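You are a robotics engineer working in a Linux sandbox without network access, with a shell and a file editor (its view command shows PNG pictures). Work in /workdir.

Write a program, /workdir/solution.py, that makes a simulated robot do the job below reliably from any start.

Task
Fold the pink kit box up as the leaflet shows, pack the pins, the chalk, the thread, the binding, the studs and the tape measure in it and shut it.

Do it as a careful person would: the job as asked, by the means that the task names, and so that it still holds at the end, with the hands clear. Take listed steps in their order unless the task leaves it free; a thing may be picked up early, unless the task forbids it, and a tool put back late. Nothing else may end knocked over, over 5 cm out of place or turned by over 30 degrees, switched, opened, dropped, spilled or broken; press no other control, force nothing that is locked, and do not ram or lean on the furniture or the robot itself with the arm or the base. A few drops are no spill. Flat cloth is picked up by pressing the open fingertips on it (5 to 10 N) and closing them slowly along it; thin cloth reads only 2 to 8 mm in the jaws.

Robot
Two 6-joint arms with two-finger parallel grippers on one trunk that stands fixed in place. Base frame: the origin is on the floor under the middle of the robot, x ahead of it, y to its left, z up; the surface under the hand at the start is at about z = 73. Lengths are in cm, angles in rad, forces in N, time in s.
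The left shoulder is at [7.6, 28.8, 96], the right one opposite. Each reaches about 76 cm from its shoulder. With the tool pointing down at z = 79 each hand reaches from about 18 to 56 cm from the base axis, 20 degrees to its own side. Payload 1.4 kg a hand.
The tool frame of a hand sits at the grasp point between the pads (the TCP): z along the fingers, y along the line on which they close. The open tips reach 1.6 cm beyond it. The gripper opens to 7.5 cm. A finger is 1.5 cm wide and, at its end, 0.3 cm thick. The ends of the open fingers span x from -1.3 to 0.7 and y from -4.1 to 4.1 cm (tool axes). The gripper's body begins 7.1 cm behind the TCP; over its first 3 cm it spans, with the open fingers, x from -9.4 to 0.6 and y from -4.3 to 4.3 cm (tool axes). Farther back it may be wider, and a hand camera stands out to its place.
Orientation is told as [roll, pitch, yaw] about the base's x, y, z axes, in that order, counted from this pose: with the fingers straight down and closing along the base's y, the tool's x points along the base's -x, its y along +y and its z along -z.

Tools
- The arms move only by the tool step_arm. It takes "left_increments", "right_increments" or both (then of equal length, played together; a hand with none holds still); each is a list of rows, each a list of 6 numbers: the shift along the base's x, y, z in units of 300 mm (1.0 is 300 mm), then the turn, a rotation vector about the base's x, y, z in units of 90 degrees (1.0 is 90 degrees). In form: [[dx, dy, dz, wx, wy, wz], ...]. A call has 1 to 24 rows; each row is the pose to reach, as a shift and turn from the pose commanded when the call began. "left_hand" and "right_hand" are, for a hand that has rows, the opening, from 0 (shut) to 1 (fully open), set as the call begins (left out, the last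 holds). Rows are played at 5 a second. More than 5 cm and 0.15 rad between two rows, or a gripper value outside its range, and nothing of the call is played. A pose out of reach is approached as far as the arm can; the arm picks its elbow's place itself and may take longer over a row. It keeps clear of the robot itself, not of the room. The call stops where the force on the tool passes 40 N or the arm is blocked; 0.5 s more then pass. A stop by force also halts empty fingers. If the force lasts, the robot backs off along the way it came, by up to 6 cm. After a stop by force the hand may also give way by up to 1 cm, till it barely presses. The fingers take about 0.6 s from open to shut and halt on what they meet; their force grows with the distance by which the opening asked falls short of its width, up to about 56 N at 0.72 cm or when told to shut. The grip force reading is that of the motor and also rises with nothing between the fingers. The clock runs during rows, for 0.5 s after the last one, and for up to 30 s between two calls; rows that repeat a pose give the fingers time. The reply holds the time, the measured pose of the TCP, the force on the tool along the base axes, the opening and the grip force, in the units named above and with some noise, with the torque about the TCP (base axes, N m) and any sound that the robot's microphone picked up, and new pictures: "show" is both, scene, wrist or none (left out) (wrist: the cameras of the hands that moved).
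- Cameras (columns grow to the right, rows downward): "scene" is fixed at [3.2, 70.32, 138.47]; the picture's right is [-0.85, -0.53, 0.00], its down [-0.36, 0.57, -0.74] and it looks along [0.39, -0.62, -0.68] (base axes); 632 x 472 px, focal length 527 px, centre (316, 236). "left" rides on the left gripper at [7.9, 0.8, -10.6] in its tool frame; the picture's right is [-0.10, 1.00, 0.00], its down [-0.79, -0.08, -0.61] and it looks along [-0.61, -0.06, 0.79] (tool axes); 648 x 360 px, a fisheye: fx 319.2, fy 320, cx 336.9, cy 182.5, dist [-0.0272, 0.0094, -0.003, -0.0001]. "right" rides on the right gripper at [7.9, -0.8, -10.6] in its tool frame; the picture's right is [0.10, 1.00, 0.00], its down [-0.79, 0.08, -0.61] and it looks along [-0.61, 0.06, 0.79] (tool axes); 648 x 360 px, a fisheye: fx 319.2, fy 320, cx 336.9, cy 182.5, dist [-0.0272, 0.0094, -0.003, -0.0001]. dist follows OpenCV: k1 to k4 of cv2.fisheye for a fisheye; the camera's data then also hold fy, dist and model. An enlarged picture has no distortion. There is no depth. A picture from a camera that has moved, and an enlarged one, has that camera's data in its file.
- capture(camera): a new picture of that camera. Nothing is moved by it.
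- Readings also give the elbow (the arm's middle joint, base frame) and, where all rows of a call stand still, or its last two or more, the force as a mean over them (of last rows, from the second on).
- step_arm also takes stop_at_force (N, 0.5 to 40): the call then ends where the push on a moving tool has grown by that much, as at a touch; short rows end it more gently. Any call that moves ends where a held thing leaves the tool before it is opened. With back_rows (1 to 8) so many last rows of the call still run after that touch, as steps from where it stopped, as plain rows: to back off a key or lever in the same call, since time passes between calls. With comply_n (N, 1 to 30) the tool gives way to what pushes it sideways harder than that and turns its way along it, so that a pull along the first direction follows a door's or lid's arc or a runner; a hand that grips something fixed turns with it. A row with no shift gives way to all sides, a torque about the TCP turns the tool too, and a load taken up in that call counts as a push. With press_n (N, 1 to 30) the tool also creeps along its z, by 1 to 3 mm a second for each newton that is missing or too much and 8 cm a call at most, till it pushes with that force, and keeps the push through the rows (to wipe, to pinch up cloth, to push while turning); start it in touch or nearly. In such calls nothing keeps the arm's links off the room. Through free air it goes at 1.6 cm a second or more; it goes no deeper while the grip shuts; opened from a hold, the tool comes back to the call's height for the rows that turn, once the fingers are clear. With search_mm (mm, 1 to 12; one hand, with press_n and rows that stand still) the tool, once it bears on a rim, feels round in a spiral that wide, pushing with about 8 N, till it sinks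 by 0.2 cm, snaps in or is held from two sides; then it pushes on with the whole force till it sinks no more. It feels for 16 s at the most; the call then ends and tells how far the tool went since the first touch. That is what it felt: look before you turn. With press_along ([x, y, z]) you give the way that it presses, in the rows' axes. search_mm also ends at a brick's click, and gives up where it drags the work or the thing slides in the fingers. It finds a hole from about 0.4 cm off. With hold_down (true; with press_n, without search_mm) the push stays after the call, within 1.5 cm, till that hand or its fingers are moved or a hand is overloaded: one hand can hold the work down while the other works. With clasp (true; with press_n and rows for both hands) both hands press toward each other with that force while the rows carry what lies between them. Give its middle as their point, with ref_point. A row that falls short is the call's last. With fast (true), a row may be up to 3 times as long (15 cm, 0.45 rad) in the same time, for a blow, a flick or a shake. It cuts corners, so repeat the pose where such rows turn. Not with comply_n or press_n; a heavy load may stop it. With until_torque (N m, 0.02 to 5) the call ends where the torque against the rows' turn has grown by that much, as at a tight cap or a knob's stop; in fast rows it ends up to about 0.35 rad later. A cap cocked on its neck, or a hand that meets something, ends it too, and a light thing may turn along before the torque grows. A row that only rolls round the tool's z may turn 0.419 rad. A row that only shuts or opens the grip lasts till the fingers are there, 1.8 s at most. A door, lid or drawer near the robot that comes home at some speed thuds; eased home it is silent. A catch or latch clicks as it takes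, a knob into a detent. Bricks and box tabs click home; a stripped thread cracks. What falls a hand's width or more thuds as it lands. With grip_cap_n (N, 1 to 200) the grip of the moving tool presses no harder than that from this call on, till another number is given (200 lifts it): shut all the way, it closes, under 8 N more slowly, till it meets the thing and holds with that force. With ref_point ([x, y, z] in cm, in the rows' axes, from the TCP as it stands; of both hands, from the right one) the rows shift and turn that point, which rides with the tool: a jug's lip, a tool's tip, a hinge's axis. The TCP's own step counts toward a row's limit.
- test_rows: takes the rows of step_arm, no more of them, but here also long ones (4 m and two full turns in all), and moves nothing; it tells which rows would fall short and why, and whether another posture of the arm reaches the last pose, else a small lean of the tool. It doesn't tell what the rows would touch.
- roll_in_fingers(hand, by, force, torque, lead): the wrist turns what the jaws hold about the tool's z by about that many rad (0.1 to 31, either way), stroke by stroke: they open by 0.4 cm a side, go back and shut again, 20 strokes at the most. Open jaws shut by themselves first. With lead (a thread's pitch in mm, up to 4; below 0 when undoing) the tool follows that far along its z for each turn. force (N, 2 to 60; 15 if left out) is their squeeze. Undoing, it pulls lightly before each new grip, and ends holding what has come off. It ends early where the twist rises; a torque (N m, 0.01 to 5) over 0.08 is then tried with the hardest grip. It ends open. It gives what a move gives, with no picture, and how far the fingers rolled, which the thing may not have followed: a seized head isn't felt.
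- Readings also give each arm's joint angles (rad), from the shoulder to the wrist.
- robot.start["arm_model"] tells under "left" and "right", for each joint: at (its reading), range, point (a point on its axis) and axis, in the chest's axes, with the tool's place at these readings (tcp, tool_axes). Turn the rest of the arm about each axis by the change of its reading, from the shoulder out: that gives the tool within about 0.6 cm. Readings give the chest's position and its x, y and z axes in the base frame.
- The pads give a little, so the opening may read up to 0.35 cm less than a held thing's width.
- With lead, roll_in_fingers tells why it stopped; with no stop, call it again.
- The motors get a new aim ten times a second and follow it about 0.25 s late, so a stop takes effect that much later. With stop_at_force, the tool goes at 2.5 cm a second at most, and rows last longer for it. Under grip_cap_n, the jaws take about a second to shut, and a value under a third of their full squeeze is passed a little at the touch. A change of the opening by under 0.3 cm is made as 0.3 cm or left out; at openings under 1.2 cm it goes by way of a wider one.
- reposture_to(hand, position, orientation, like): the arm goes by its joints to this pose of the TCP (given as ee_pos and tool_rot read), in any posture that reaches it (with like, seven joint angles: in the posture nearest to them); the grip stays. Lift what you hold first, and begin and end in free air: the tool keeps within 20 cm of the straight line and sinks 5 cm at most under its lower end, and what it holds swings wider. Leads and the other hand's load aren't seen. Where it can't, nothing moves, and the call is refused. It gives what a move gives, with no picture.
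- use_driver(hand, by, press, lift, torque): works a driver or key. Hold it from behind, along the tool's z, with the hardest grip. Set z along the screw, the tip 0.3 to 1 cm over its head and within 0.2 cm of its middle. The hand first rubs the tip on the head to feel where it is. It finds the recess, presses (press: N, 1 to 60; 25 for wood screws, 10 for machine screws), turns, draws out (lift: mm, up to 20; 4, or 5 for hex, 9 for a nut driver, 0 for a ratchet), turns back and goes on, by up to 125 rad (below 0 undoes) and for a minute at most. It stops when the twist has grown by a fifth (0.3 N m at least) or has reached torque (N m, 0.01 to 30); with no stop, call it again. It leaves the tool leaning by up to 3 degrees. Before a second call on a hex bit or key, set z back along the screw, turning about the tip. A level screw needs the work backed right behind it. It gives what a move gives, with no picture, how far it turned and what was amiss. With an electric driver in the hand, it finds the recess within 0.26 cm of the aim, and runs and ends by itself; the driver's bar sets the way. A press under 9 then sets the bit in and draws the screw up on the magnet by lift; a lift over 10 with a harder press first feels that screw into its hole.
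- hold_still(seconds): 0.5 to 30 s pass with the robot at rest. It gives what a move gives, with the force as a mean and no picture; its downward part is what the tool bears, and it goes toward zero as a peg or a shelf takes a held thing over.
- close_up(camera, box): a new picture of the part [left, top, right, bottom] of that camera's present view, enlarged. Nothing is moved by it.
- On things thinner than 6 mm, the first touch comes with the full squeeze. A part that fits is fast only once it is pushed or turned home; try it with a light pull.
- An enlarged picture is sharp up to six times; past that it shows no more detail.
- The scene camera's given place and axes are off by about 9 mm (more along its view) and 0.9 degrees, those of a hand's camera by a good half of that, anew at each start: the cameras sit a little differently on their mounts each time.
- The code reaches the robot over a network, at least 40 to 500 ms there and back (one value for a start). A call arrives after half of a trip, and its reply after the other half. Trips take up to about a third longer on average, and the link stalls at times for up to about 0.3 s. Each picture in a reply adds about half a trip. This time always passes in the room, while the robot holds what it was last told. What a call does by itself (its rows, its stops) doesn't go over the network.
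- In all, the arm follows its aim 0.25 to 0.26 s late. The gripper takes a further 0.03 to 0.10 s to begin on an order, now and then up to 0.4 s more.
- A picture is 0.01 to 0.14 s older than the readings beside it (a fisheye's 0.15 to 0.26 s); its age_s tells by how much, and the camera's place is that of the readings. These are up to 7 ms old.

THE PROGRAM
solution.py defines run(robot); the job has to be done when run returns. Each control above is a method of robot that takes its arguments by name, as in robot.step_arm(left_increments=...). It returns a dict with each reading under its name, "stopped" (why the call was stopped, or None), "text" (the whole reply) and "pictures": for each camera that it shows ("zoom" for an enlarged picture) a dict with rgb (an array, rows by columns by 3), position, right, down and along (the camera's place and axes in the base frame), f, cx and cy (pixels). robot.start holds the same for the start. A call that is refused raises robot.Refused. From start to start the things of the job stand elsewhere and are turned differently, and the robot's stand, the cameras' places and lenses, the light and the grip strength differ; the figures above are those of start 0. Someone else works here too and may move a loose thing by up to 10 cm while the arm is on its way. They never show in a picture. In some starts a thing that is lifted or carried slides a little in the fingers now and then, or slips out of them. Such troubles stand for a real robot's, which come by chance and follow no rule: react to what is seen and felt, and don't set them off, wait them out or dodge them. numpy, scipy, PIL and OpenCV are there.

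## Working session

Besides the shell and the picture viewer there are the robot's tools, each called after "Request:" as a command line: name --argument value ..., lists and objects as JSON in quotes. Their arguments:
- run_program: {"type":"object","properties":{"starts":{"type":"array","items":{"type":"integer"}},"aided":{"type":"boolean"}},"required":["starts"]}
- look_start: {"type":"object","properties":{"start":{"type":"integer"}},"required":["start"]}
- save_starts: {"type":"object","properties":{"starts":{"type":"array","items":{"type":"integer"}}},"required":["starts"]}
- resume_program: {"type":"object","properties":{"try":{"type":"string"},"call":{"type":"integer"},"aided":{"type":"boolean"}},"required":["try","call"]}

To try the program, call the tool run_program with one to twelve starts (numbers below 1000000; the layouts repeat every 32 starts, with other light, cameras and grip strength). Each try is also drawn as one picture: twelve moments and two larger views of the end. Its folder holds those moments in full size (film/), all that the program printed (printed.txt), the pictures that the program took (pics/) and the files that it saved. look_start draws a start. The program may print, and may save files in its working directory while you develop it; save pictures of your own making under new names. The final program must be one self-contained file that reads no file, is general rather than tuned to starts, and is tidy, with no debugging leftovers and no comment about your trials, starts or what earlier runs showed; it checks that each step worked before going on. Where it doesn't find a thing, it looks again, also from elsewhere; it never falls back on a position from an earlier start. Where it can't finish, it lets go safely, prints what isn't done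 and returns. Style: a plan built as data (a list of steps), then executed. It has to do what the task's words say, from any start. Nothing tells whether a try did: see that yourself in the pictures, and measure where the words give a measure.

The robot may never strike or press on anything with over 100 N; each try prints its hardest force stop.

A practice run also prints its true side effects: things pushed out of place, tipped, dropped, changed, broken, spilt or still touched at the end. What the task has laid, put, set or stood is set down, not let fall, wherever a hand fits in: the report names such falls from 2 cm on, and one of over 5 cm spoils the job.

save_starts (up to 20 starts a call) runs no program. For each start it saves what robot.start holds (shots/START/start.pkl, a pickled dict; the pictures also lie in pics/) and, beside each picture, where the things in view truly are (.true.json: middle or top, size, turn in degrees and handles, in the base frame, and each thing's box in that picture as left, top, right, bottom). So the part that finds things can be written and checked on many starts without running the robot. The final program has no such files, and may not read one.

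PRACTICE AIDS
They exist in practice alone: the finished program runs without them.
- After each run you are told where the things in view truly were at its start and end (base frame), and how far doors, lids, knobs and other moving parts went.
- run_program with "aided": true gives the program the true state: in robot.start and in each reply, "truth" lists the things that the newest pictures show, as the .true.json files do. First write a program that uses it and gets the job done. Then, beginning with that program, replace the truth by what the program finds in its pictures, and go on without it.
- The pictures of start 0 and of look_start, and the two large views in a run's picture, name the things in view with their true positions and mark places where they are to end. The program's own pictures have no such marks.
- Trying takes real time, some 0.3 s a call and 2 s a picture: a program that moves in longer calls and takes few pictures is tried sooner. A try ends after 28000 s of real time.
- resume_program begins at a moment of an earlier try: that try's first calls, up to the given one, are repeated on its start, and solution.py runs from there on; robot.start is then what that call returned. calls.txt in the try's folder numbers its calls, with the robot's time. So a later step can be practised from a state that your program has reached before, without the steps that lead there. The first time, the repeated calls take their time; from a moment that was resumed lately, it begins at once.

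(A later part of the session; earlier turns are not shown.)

View /tmp/packed.png

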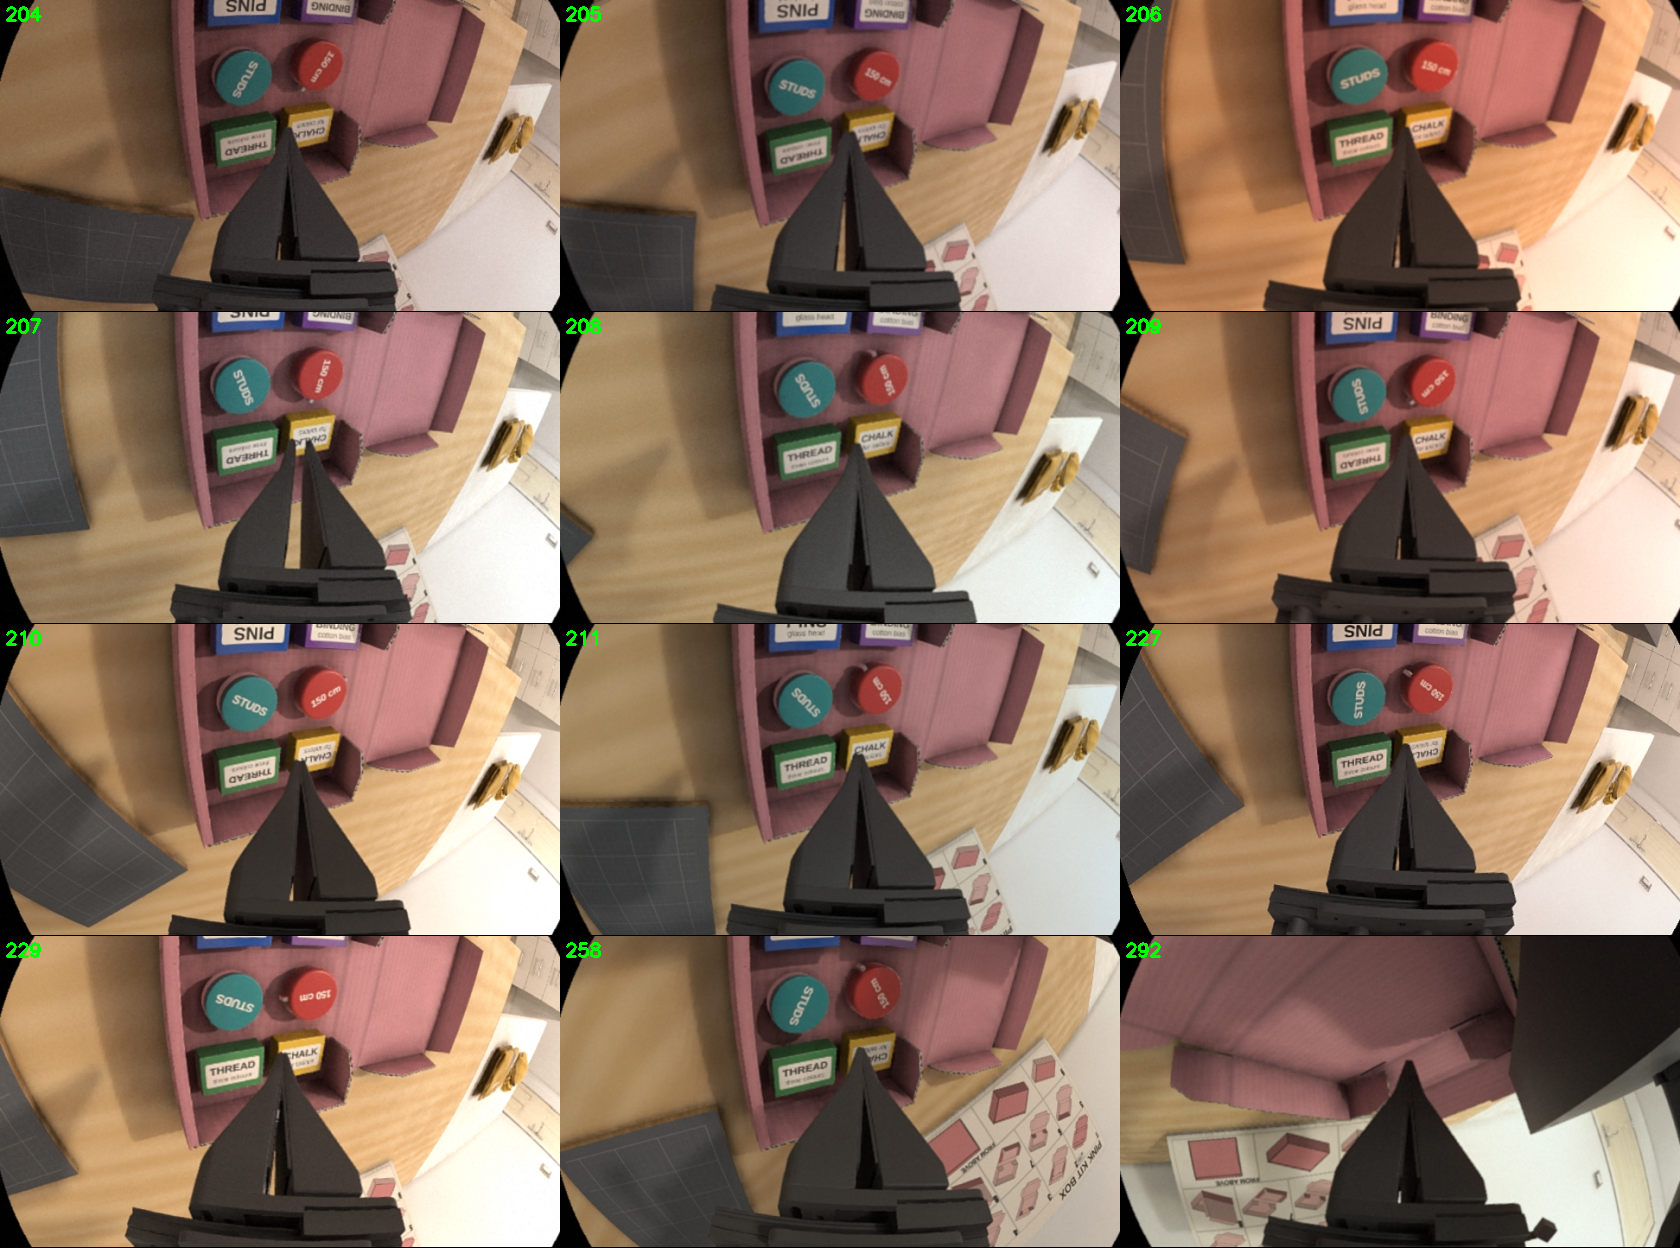

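View /tmp/shut.png

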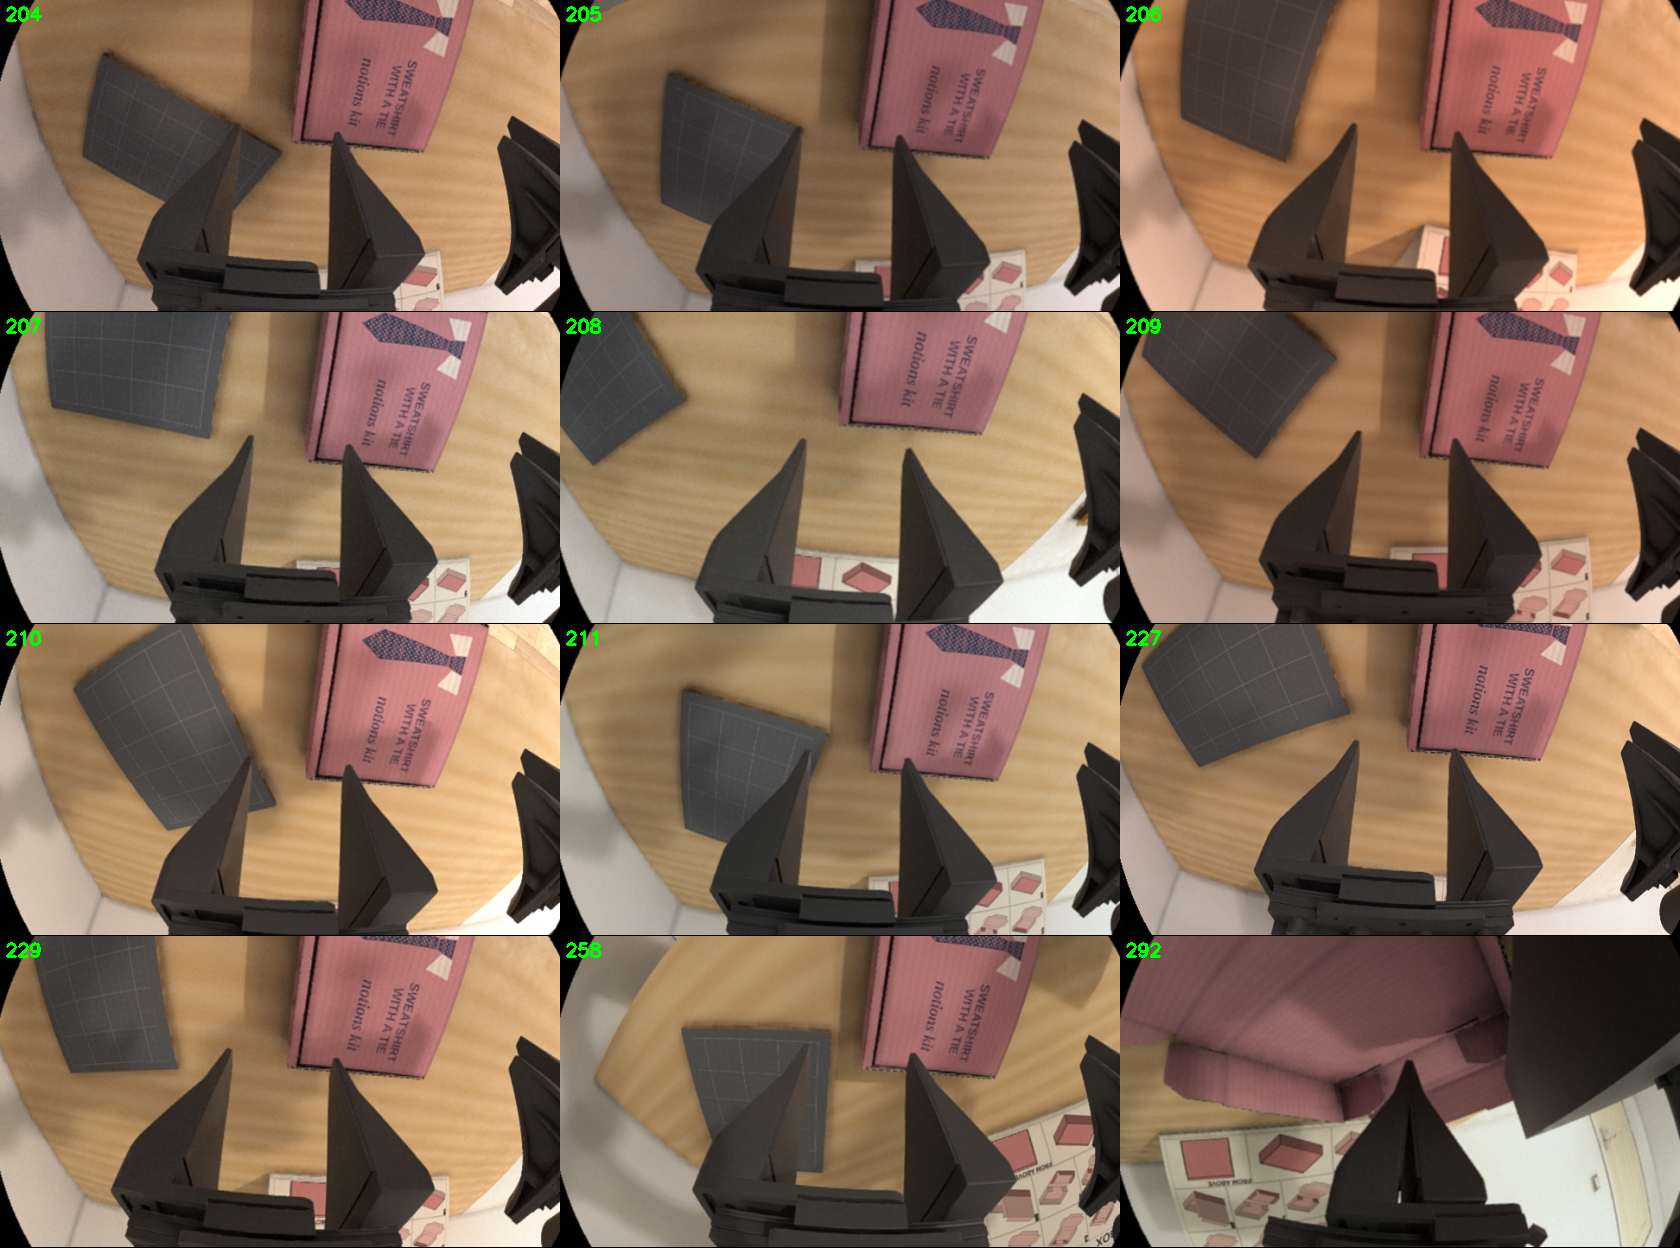

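View /workdir/runs/125_start292/film.png

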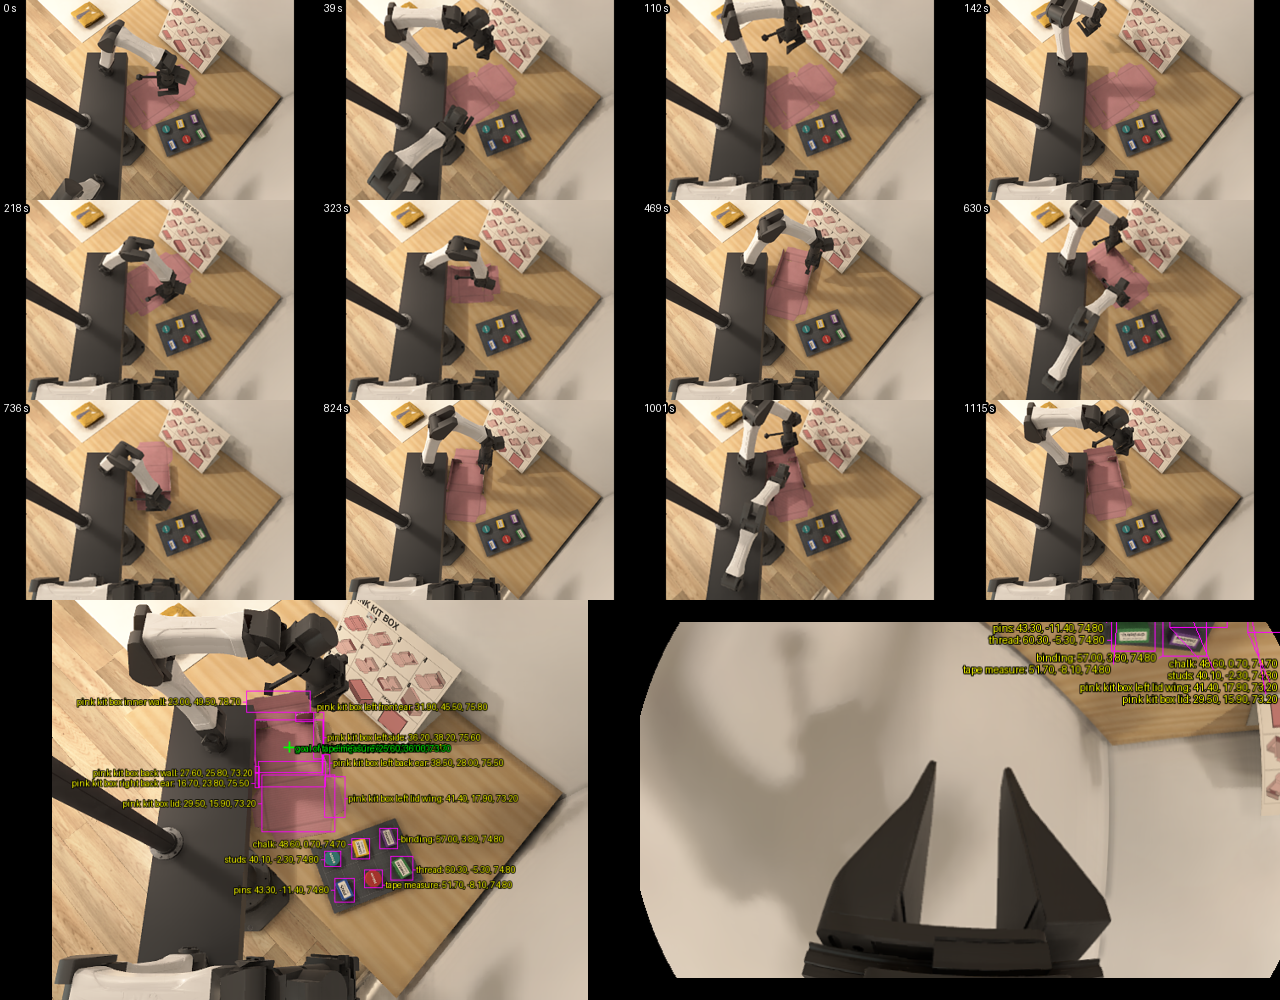

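```bash
cd /workdir && cat src/h_steps.py
```

```text
# ---------------------------------------------------------------- folding the tray

class Step:
    """A step of the plan: it tells whether it is done, lists the ways to do it, and is performed in one of them."""
    tries = 5
    # The creases' angles that it brings about, and those that it may leave if it is broken off.
    outcome, halfway = {}, ()


def sections(crease, pitches):
    """The sections at which a flap may be worked, each with its drawback."""
    for pitch, share, facing in product(pitches, (0, 0.34, -0.34), (1, -1)):
        if share >= 0 or not pitch:
            yield Section.across(crease, facing, pitch, share * BLANK[crease].breadth), abs(pitch) / 100 + abs(share) / 6


def flat_points(*places):
    return [(x, y, CARD) for x, y in places]


@dataclass(frozen=True)
class Prise(Step):
    """Lift a flap off the table: one fingertip presses inside its crease, the other pushes its edge, and the hand rolls."""
    crease: str
    inside: float
    roll: float = 42
    tries = 12
    PRESS = 20
    GAP = 1.42

    def __str__(self):
        return f'lifting the {self.crease}'

    @property
    def outcome(self):
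        return {self.crease: 24}

    def done(self, rig):
        return rise(rig.belief.angles, self.crease) >= np.degrees(np.arcsin(self.GAP / BLANK[self.crease].length))

    def span(self, angle, roll=0):
        """The opening that reaches from the inner fingertip to the edge of the flap."""
        return self.inside * polar(roll)[0] + polar(angle - roll) @ (BLANK[self.crease].length, CARD / 2)

    def rolled(self, section, rest, roll, press):
        angle = roll + np.degrees(np.arcsin(polar(rest)[1] + self.inside * polar(roll)[1] / BLANK[self.crease].length))
        return section.tip((-self.inside, CARD), -roll, -self.span(angle, roll) / 2, (-0.15 * press, -press))

    def leaving(self, section):
        return section.tip((-self.inside - 1, 2), -self.roll, -3.4)

    @staticmethod
    def viewing(section):
        return section.tip((0, 6), -25)

    def ways(self, rig, angles):
        ways = []
        for section, drawback in sections(self.crease, (0,)):
            aims = [self.rolled(section, 0, roll, self.PRESS) for roll in (0, self.roll)]
            if body_gap(stacked(aims), angles, 6.4).min() > 0.3:
                aims = [aims[0].backed(7), *aims, self.leaving(section), self.viewing(section)]
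                ways.append(Way(section, aims, drawback=drawback, card=fold(angles)))
        return ways

    def perform(self, rig, way):
        section, rest = way.choice, max(0, rise(rig.belief.angles, self.crease))
        span = self.span(rest)
        width = min(JAWS, span + 1.3)
        landing = span - self.inside + 0.8 - width

        def level(u, v, width, press=0, pull=0):
            return section.tip((u, v), 2.5, -width / 2, (-pull, -press), -0.1 * width * (pull > 0))

        rig.approach('left', level(landing, 7, width), width, way)
        rig.follow('left', [level(landing, 1.4, width)], pace=2, free=True)
        rig.follow('left', [level(landing, CARD, width), level(landing, CARD, width, 8)], pace=0.5)
        rig.follow('left', [level(-self.inside, CARD, span, 8)], width=span - 0.05, cap=20, rest=2)
        rig.follow('left', [level(-self.inside, CARD, span, self.PRESS, 3)], pace=0.8, rest=0)
        rig.grip('left', span - 2.5, cap=8)
        rig.follow('left', [self.rolled(section, rest, roll, self.PRESS) for roll in np.linspace(0, self.roll, 8)])
        rig.follow('left', [section.tip((-self.inside, CARD), -self.roll, -3.4, (0, -12))], width=6.8)
        rig.follow('left', [section.tip((-self.inside, CARD), -self.roll, -3.4), self.leaving(section), self.viewing(section)], pace=2, rest=2)
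        own = rig.belief.angles[self.crease]
        rig.belief.expect({self.crease: own + 12}, 8)
        rig.look('left', doubts=[{self.crease: own}, {self.crease: own + 26}])


@dataclass(frozen=True)
class Fold(Step):
    """Take a lifted flap by its faces, and hold it overbent so that it springs back to the wanted angle."""
    crease: str
    to: float
    enough: float
    tries = 9
    KEPT = 0.58

    def __str__(self):
        return f'folding the {self.crease}'

    @property
    def outcome(self):
        return {self.crease: self.KEPT * self.to}

    def done(self, rig):
        return rig.belief.angles[self.crease] >= self.enough - rig.lenience(self)

    def ways(self, rig, angles):
        ways = []
        for section, drawback in sections(self.crease, PITCHES):
            grasp = Grasp(section, BLANK[self.crease].length, angles[self.crease])
            turning = [grasp.at(angle, 5) for angle in (90, (90 + self.to) / 2, self.to)]
            low = body_gap(stacked(turning), angles, CARD, BLANK).min()
            skip = [name for name in PANELS if rides_on(name, self.crease)] + [BLANK[self.crease].parent]
            if low > -0.1 and body_gap(stacked(grasp.aims() + turning), angles, CARD, skip).min() > 0.1:
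                ways.append(Way(grasp, grasp.aims() + turning, drawback=drawback, card=fold(angles)))
        return ways

    def perform(self, rig, way):
        rig.approach('left', way.choice.above(), 3.3, way)
        grasp = replace(way.choice, rest=rig.belief.angles[self.crease])
        rest = self.outcome[self.crease]
        grasp.take(rig)
        grasp.swing(rig, 90 - grasp.tilt, self.to)
        rig.wait(22)
        grasp.swing(rig, self.to, rest + 3)
        grasp.let_go(rig, rest + 3, rest)
        rig.belief.expect(self.outcome)
        rig.belief.expect({name: -7 for name in CREASES if BLANK[name].parent == self.crease}, 3)
        rig.belief.loosen(0.4, 1.5, 0)
        rig.look('left', 'scene', doubts=[{self.crease: grasp.rest}])


@dataclass(frozen=True)
class Ear(Step):
    """Take an ear from above and swing it in about its upright crease, while the other hand holds the box down."""
    crease: str
    hold: tuple = ()
    press: float = 0
    tries = 6
    ENOUGH = 78

    def __str__(self):
        return f'turning in the {self.crease}'

    @property
    def outcome(self):
        return {self.crease: 88}

    def done(self, rig):
        return rig.belief.angles[self.crease] >= self.ENOUGH - rig.lenience(self)

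    def at(self, angles, angle, facing):
        """With the camera toward the ear's free end (facing 1), the fingers' slope needs more room from the crease."""
        panel = BLANK[self.crease]
        up, out = X * np.sign(panel.hinge[0]), np.array((*panel.outward, 0))
        radius = panel.length - (1.3 if facing > 0 else 1.6)
        place = up * (HALF_LENGTH + 2.44 + TIP) + out * (abs(panel.hinge[1]) + radius)
        return Aim(pose(place, axes_of(-up, facing * out))).within(fold({**angles, self.crease: angle})[PANELS.index(self.crease)])

    def aims(self, angles, facing, to):
        aims = [self.at(angles, angle, facing) for angle in np.linspace(angles[self.crease], to, 4)]
        return [aims[0].backed(5), *aims, aims[2].backed(6)]

    def ways(self, rig, angles):
        return [Way((facing, to), self.aims(angles, facing, to), drawback=drawback, hold=flat_points(*self.hold))
                for facing, to, drawback in ((-1, 155, 0), (1, 148, 0.3))]

    def turn(self, rig, facing, to, rest, seconds):
        """From above, take the ear, hold it bent to an angle for a while, and let go of it where it comes to rest."""
        angles = rig.belief.angles

        def swing(start, end):
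            rig.follow('left', [self.at(angles, angle, facing) for angle in np.linspace(start, end, int(abs(end - start) / 6) + 2)])

        start = self.at(angles, angles[self.crease], facing)
        rig.follow('left', [start.backed(3)], pace=1.5, free=True)
        rig.follow('left', [start], pace=1)
        rig.grip('left', 0, cap=25, rest=5)
        rig.feel_card('the ear is not between the jaws')
        swing(angles[self.crease], to)
        rig.feel_card('the ear has slipped out')
        rig.wait(seconds)
        rig.belief.expect({self.crease: rest}, 8)
        swing(to, rest)
        rig.grip('left', 2.3)
        rig.follow('left', [self.at(angles, rest, facing).backed(6)], pace=2, rest=2)

    def perform(self, rig, way):
        facing, to = way.choice
        rig.hold_down(way, self.press)
        rig.approach('left', way.left[0], 3, way)
        rig.rehearse(way)
        before, rest = rig.belief.angles[self.crease], Fold.KEPT * to
        self.turn(rig, facing, to, rest, 15)
        rig.lift_holder(way)
        rig.look('left', 'right', doubts=[{self.crease: before}, {self.crease: rest - 25}])


FLOOR_POINTS = flat_points((0, 2), (4, 2), (-4, 2), (0, 4.5), (4, 4.5), (-4, 4.5))


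def roll_of(angles):
    """How far the inner wall is turned in from the front wall."""
    return angles['wall top'] + angles['inner wall']


@dataclass(frozen=True)
class RaiseFront(Step):
    """Take the lifted inner wall and draw the front wall upright by it."""
    outcome = {'front wall': 49, 'inner wall': 23}
    halfway = [outcome]

    def __str__(self):
        return 'raising the front wall'

    def done(self, rig):
        return rig.belief.angles['front wall'] >= 42 or roll_of(rig.belief.angles) > 70

    @staticmethod
    def at(grasp, wall, end, force):
        """The front wall and the gripped inner wall at these angles to the table."""
        tip = (-WALL - TOP, CARD / 2) + WALL * polar(wall) + TOP * polar((wall + end) / 2) + grasp.radius * polar(end)
        return grasp.section.tip(tip, 90 - end, force=force * polar(wall + 90))

    def ways(self, rig, angles):
        ways = []
        for section, drawback in sections('inner wall', PITCHES[:5]):
            grasp = Grasp(section, INNER, rise(angles, 'inner wall'))
            aims = grasp.aims() + [self.at(grasp, 45, 75, 5), self.at(grasp, 90, 100, 5)]
            if body_gap(stacked(aims), angles, CARD, ['inner wall']).min() > 0.4:
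                ways.append(Way(grasp, aims, drawback=drawback, hold=FLOOR_POINTS))
        return ways

    def perform(self, rig, way):
        rig.hold_down(way, 18)
        rig.approach('left', way.choice.above(), 3.3, way)
        rig.rehearse(way)
        grasp = replace(way.choice, rest=rise(rig.belief.angles, 'inner wall'))
        grasp.take(rig)
        rising = zip(np.linspace(0, 90, 12), np.linspace(90 - grasp.tilt, 100, 12), [0, 3] + [5] * 10)
        rig.follow('left', [self.at(grasp, *stage) for stage in rising])
        rig.wait(10)
        rig.follow('left', [self.at(grasp, *stage) for stage in np.linspace((90, 100, 5), (52, 72, 0), 6)])
        rig.grip('left', 3)
        rig.follow('left', [self.at(grasp, 52, 72, 0).backed(6)], pace=2, rest=2)
        rig.lift_holder(way)
        before = {crease: rig.belief.angles[crease] for crease in self.outcome}
        rig.belief.expect(self.outcome, 8)
        rig.look('left', 'right', doubts=[before])


@dataclass(frozen=True)
class RollOver(Step):
    """Push the front wall up, roll the inner wall over it between the jaws, and press with the palm till its tabs click."""
    tries = 6
    outcome = {'front wall': 90, 'wall top': 80, 'inner wall': 100, 'left side': 89, 'right side': 89}
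    SPRUNG = [{'front wall': wall, 'wall top': 39, 'inner wall': 73} for wall in (53, 35, 70)]
    halfway = [outcome, *SPRUNG]
    # The inner fingertip's u and v, the opening, the tilt, and the force along u and v.
    STROKE = ((7.5, 13, 3.9, 0, 0, 0), (7.5, 7.2, 3.9, 0, 0, 0), (4.5, 7.4, 3.9, 0, 0, 0), (2, 8, 3.9, 0, -2, 0), (0, 8, 3.9, 0, -3, 0),
              (-1.2, 7.6, 3.9, 0, -4, -2), (-2.1, 6.5, 3.9, 0, -2, -5), (-2.3, 5, 3.9, 0, 0, -6), (-2.3, 3.8, 3.4, 0, 0, -6))
    # The same for an inner wall that has been rolled in before: the outer finger brings the front wall up.
    GATHER = ((-2.7, 12, 7.2, 0, 0, 0), (-2.7, 6.5, 7.2, 0, 0, 0), (-2.7, 3.1, 7.2, 0, 0, 0), (-4.5, 3.8, 7.2, 5, 0, 0),
              (-4.6, 4.9, 6, 11, -2, 0), (-5.7, 5.5, 6, 15, -3, 0), (-3.8, 5, 4, 15, 0, 0), (-2.6, 3.9, 2.8, 0, 0, -4))
    SQUEEZE = (-1.9, 3, 2.7, 0, 0, -6), (-1.3, 2.2, 1.9, 0, 0, -6), (-0.8, 2, 1, 0, 0, -3)
    # Under each of these forces of the palm the jaws ease and shut, so that the tabs slide over the floor into their slots.
    PRESSES = 26, 28, 30, 30, 33, 33, 35

    def __str__(self):
        return 'locking the inner wall'

    def done(self, rig):
        angles = rig.belief.angles
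        return angles['front wall'] > 80 and rise(angles, 'inner wall') > 255

    @staticmethod
    def stroke(section, u, v, width, tilt, *force):
        return section.tip((u, v), tilt, -width / 2, force)

    @staticmethod
    def palm(section, v, pitch, press=0):
        aim = replace(section, pitch=pitch).tip((-TOP / 2, v), 0, force=(0, -press))
        return replace(aim, point=np.array([-9.4, 0, -6.6]))

    def ways(self, rig, angles):
        stages = (self.GATHER if roll_of(angles) > 99 else self.STROKE) + self.SQUEEZE
        return [Way((section, stages), [self.stroke(section, *stages[k]) for k in (0, 1, 5, -1)] + [self.palm(section, 1.5, 24, 35)],
                    hold=FLOOR_POINTS) for section in (Section.across('front wall', facing, 0, 5) for facing in (1, -1))]

    def perform(self, rig, way):
        (section, stages), clicks = way.choice, rig.clicks
        rig.hold_down(way, 18)
        rig.approach('left', way.left[0], stages[0][2], way)
        rig.rehearse(way)
        rig.follow('left', [way.left[1]], pace=2, free=True)
        for width, run in groupby(stages[2:], lambda stage: stage[2]):
            rig.follow('left', [self.stroke(section, *stage) for stage in run], pace=0.9 if width > 3.5 else 0.4, width=width, cap=200, rest=2)
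        rig.grip('left', 0, rest=5)
        rig.grip('left', 1.3)
        rig.follow('left', [self.palm(section, 2.6, 0), self.palm(section, 2.6, 24)])
        for press, width in product(self.PRESSES, (1.22, 0)):
            if rig.clicks < clicks + 2:
                with suppress(Halted):
                    rig.follow('left', [self.palm(section, 1.5, 24, press)], pace=0.5, width=width, rest=10)
        rig.follow('left', [self.palm(section, 2.5, 24)], pace=2)
        rig.grip('left', 3 if rig.clicks > clicks else JAWS)
        rig.follow('left', [self.palm(section, 9, 24), self.palm(section, 10, 0)], pace=2, rest=2)
        rig.lift_holder(way)
        rig.belief.expect(self.outcome, 4)
        rig.look('left', 'right', 'scene', doubts=[] if rig.clicks >= clicks + 2 else self.SPRUNG)
```

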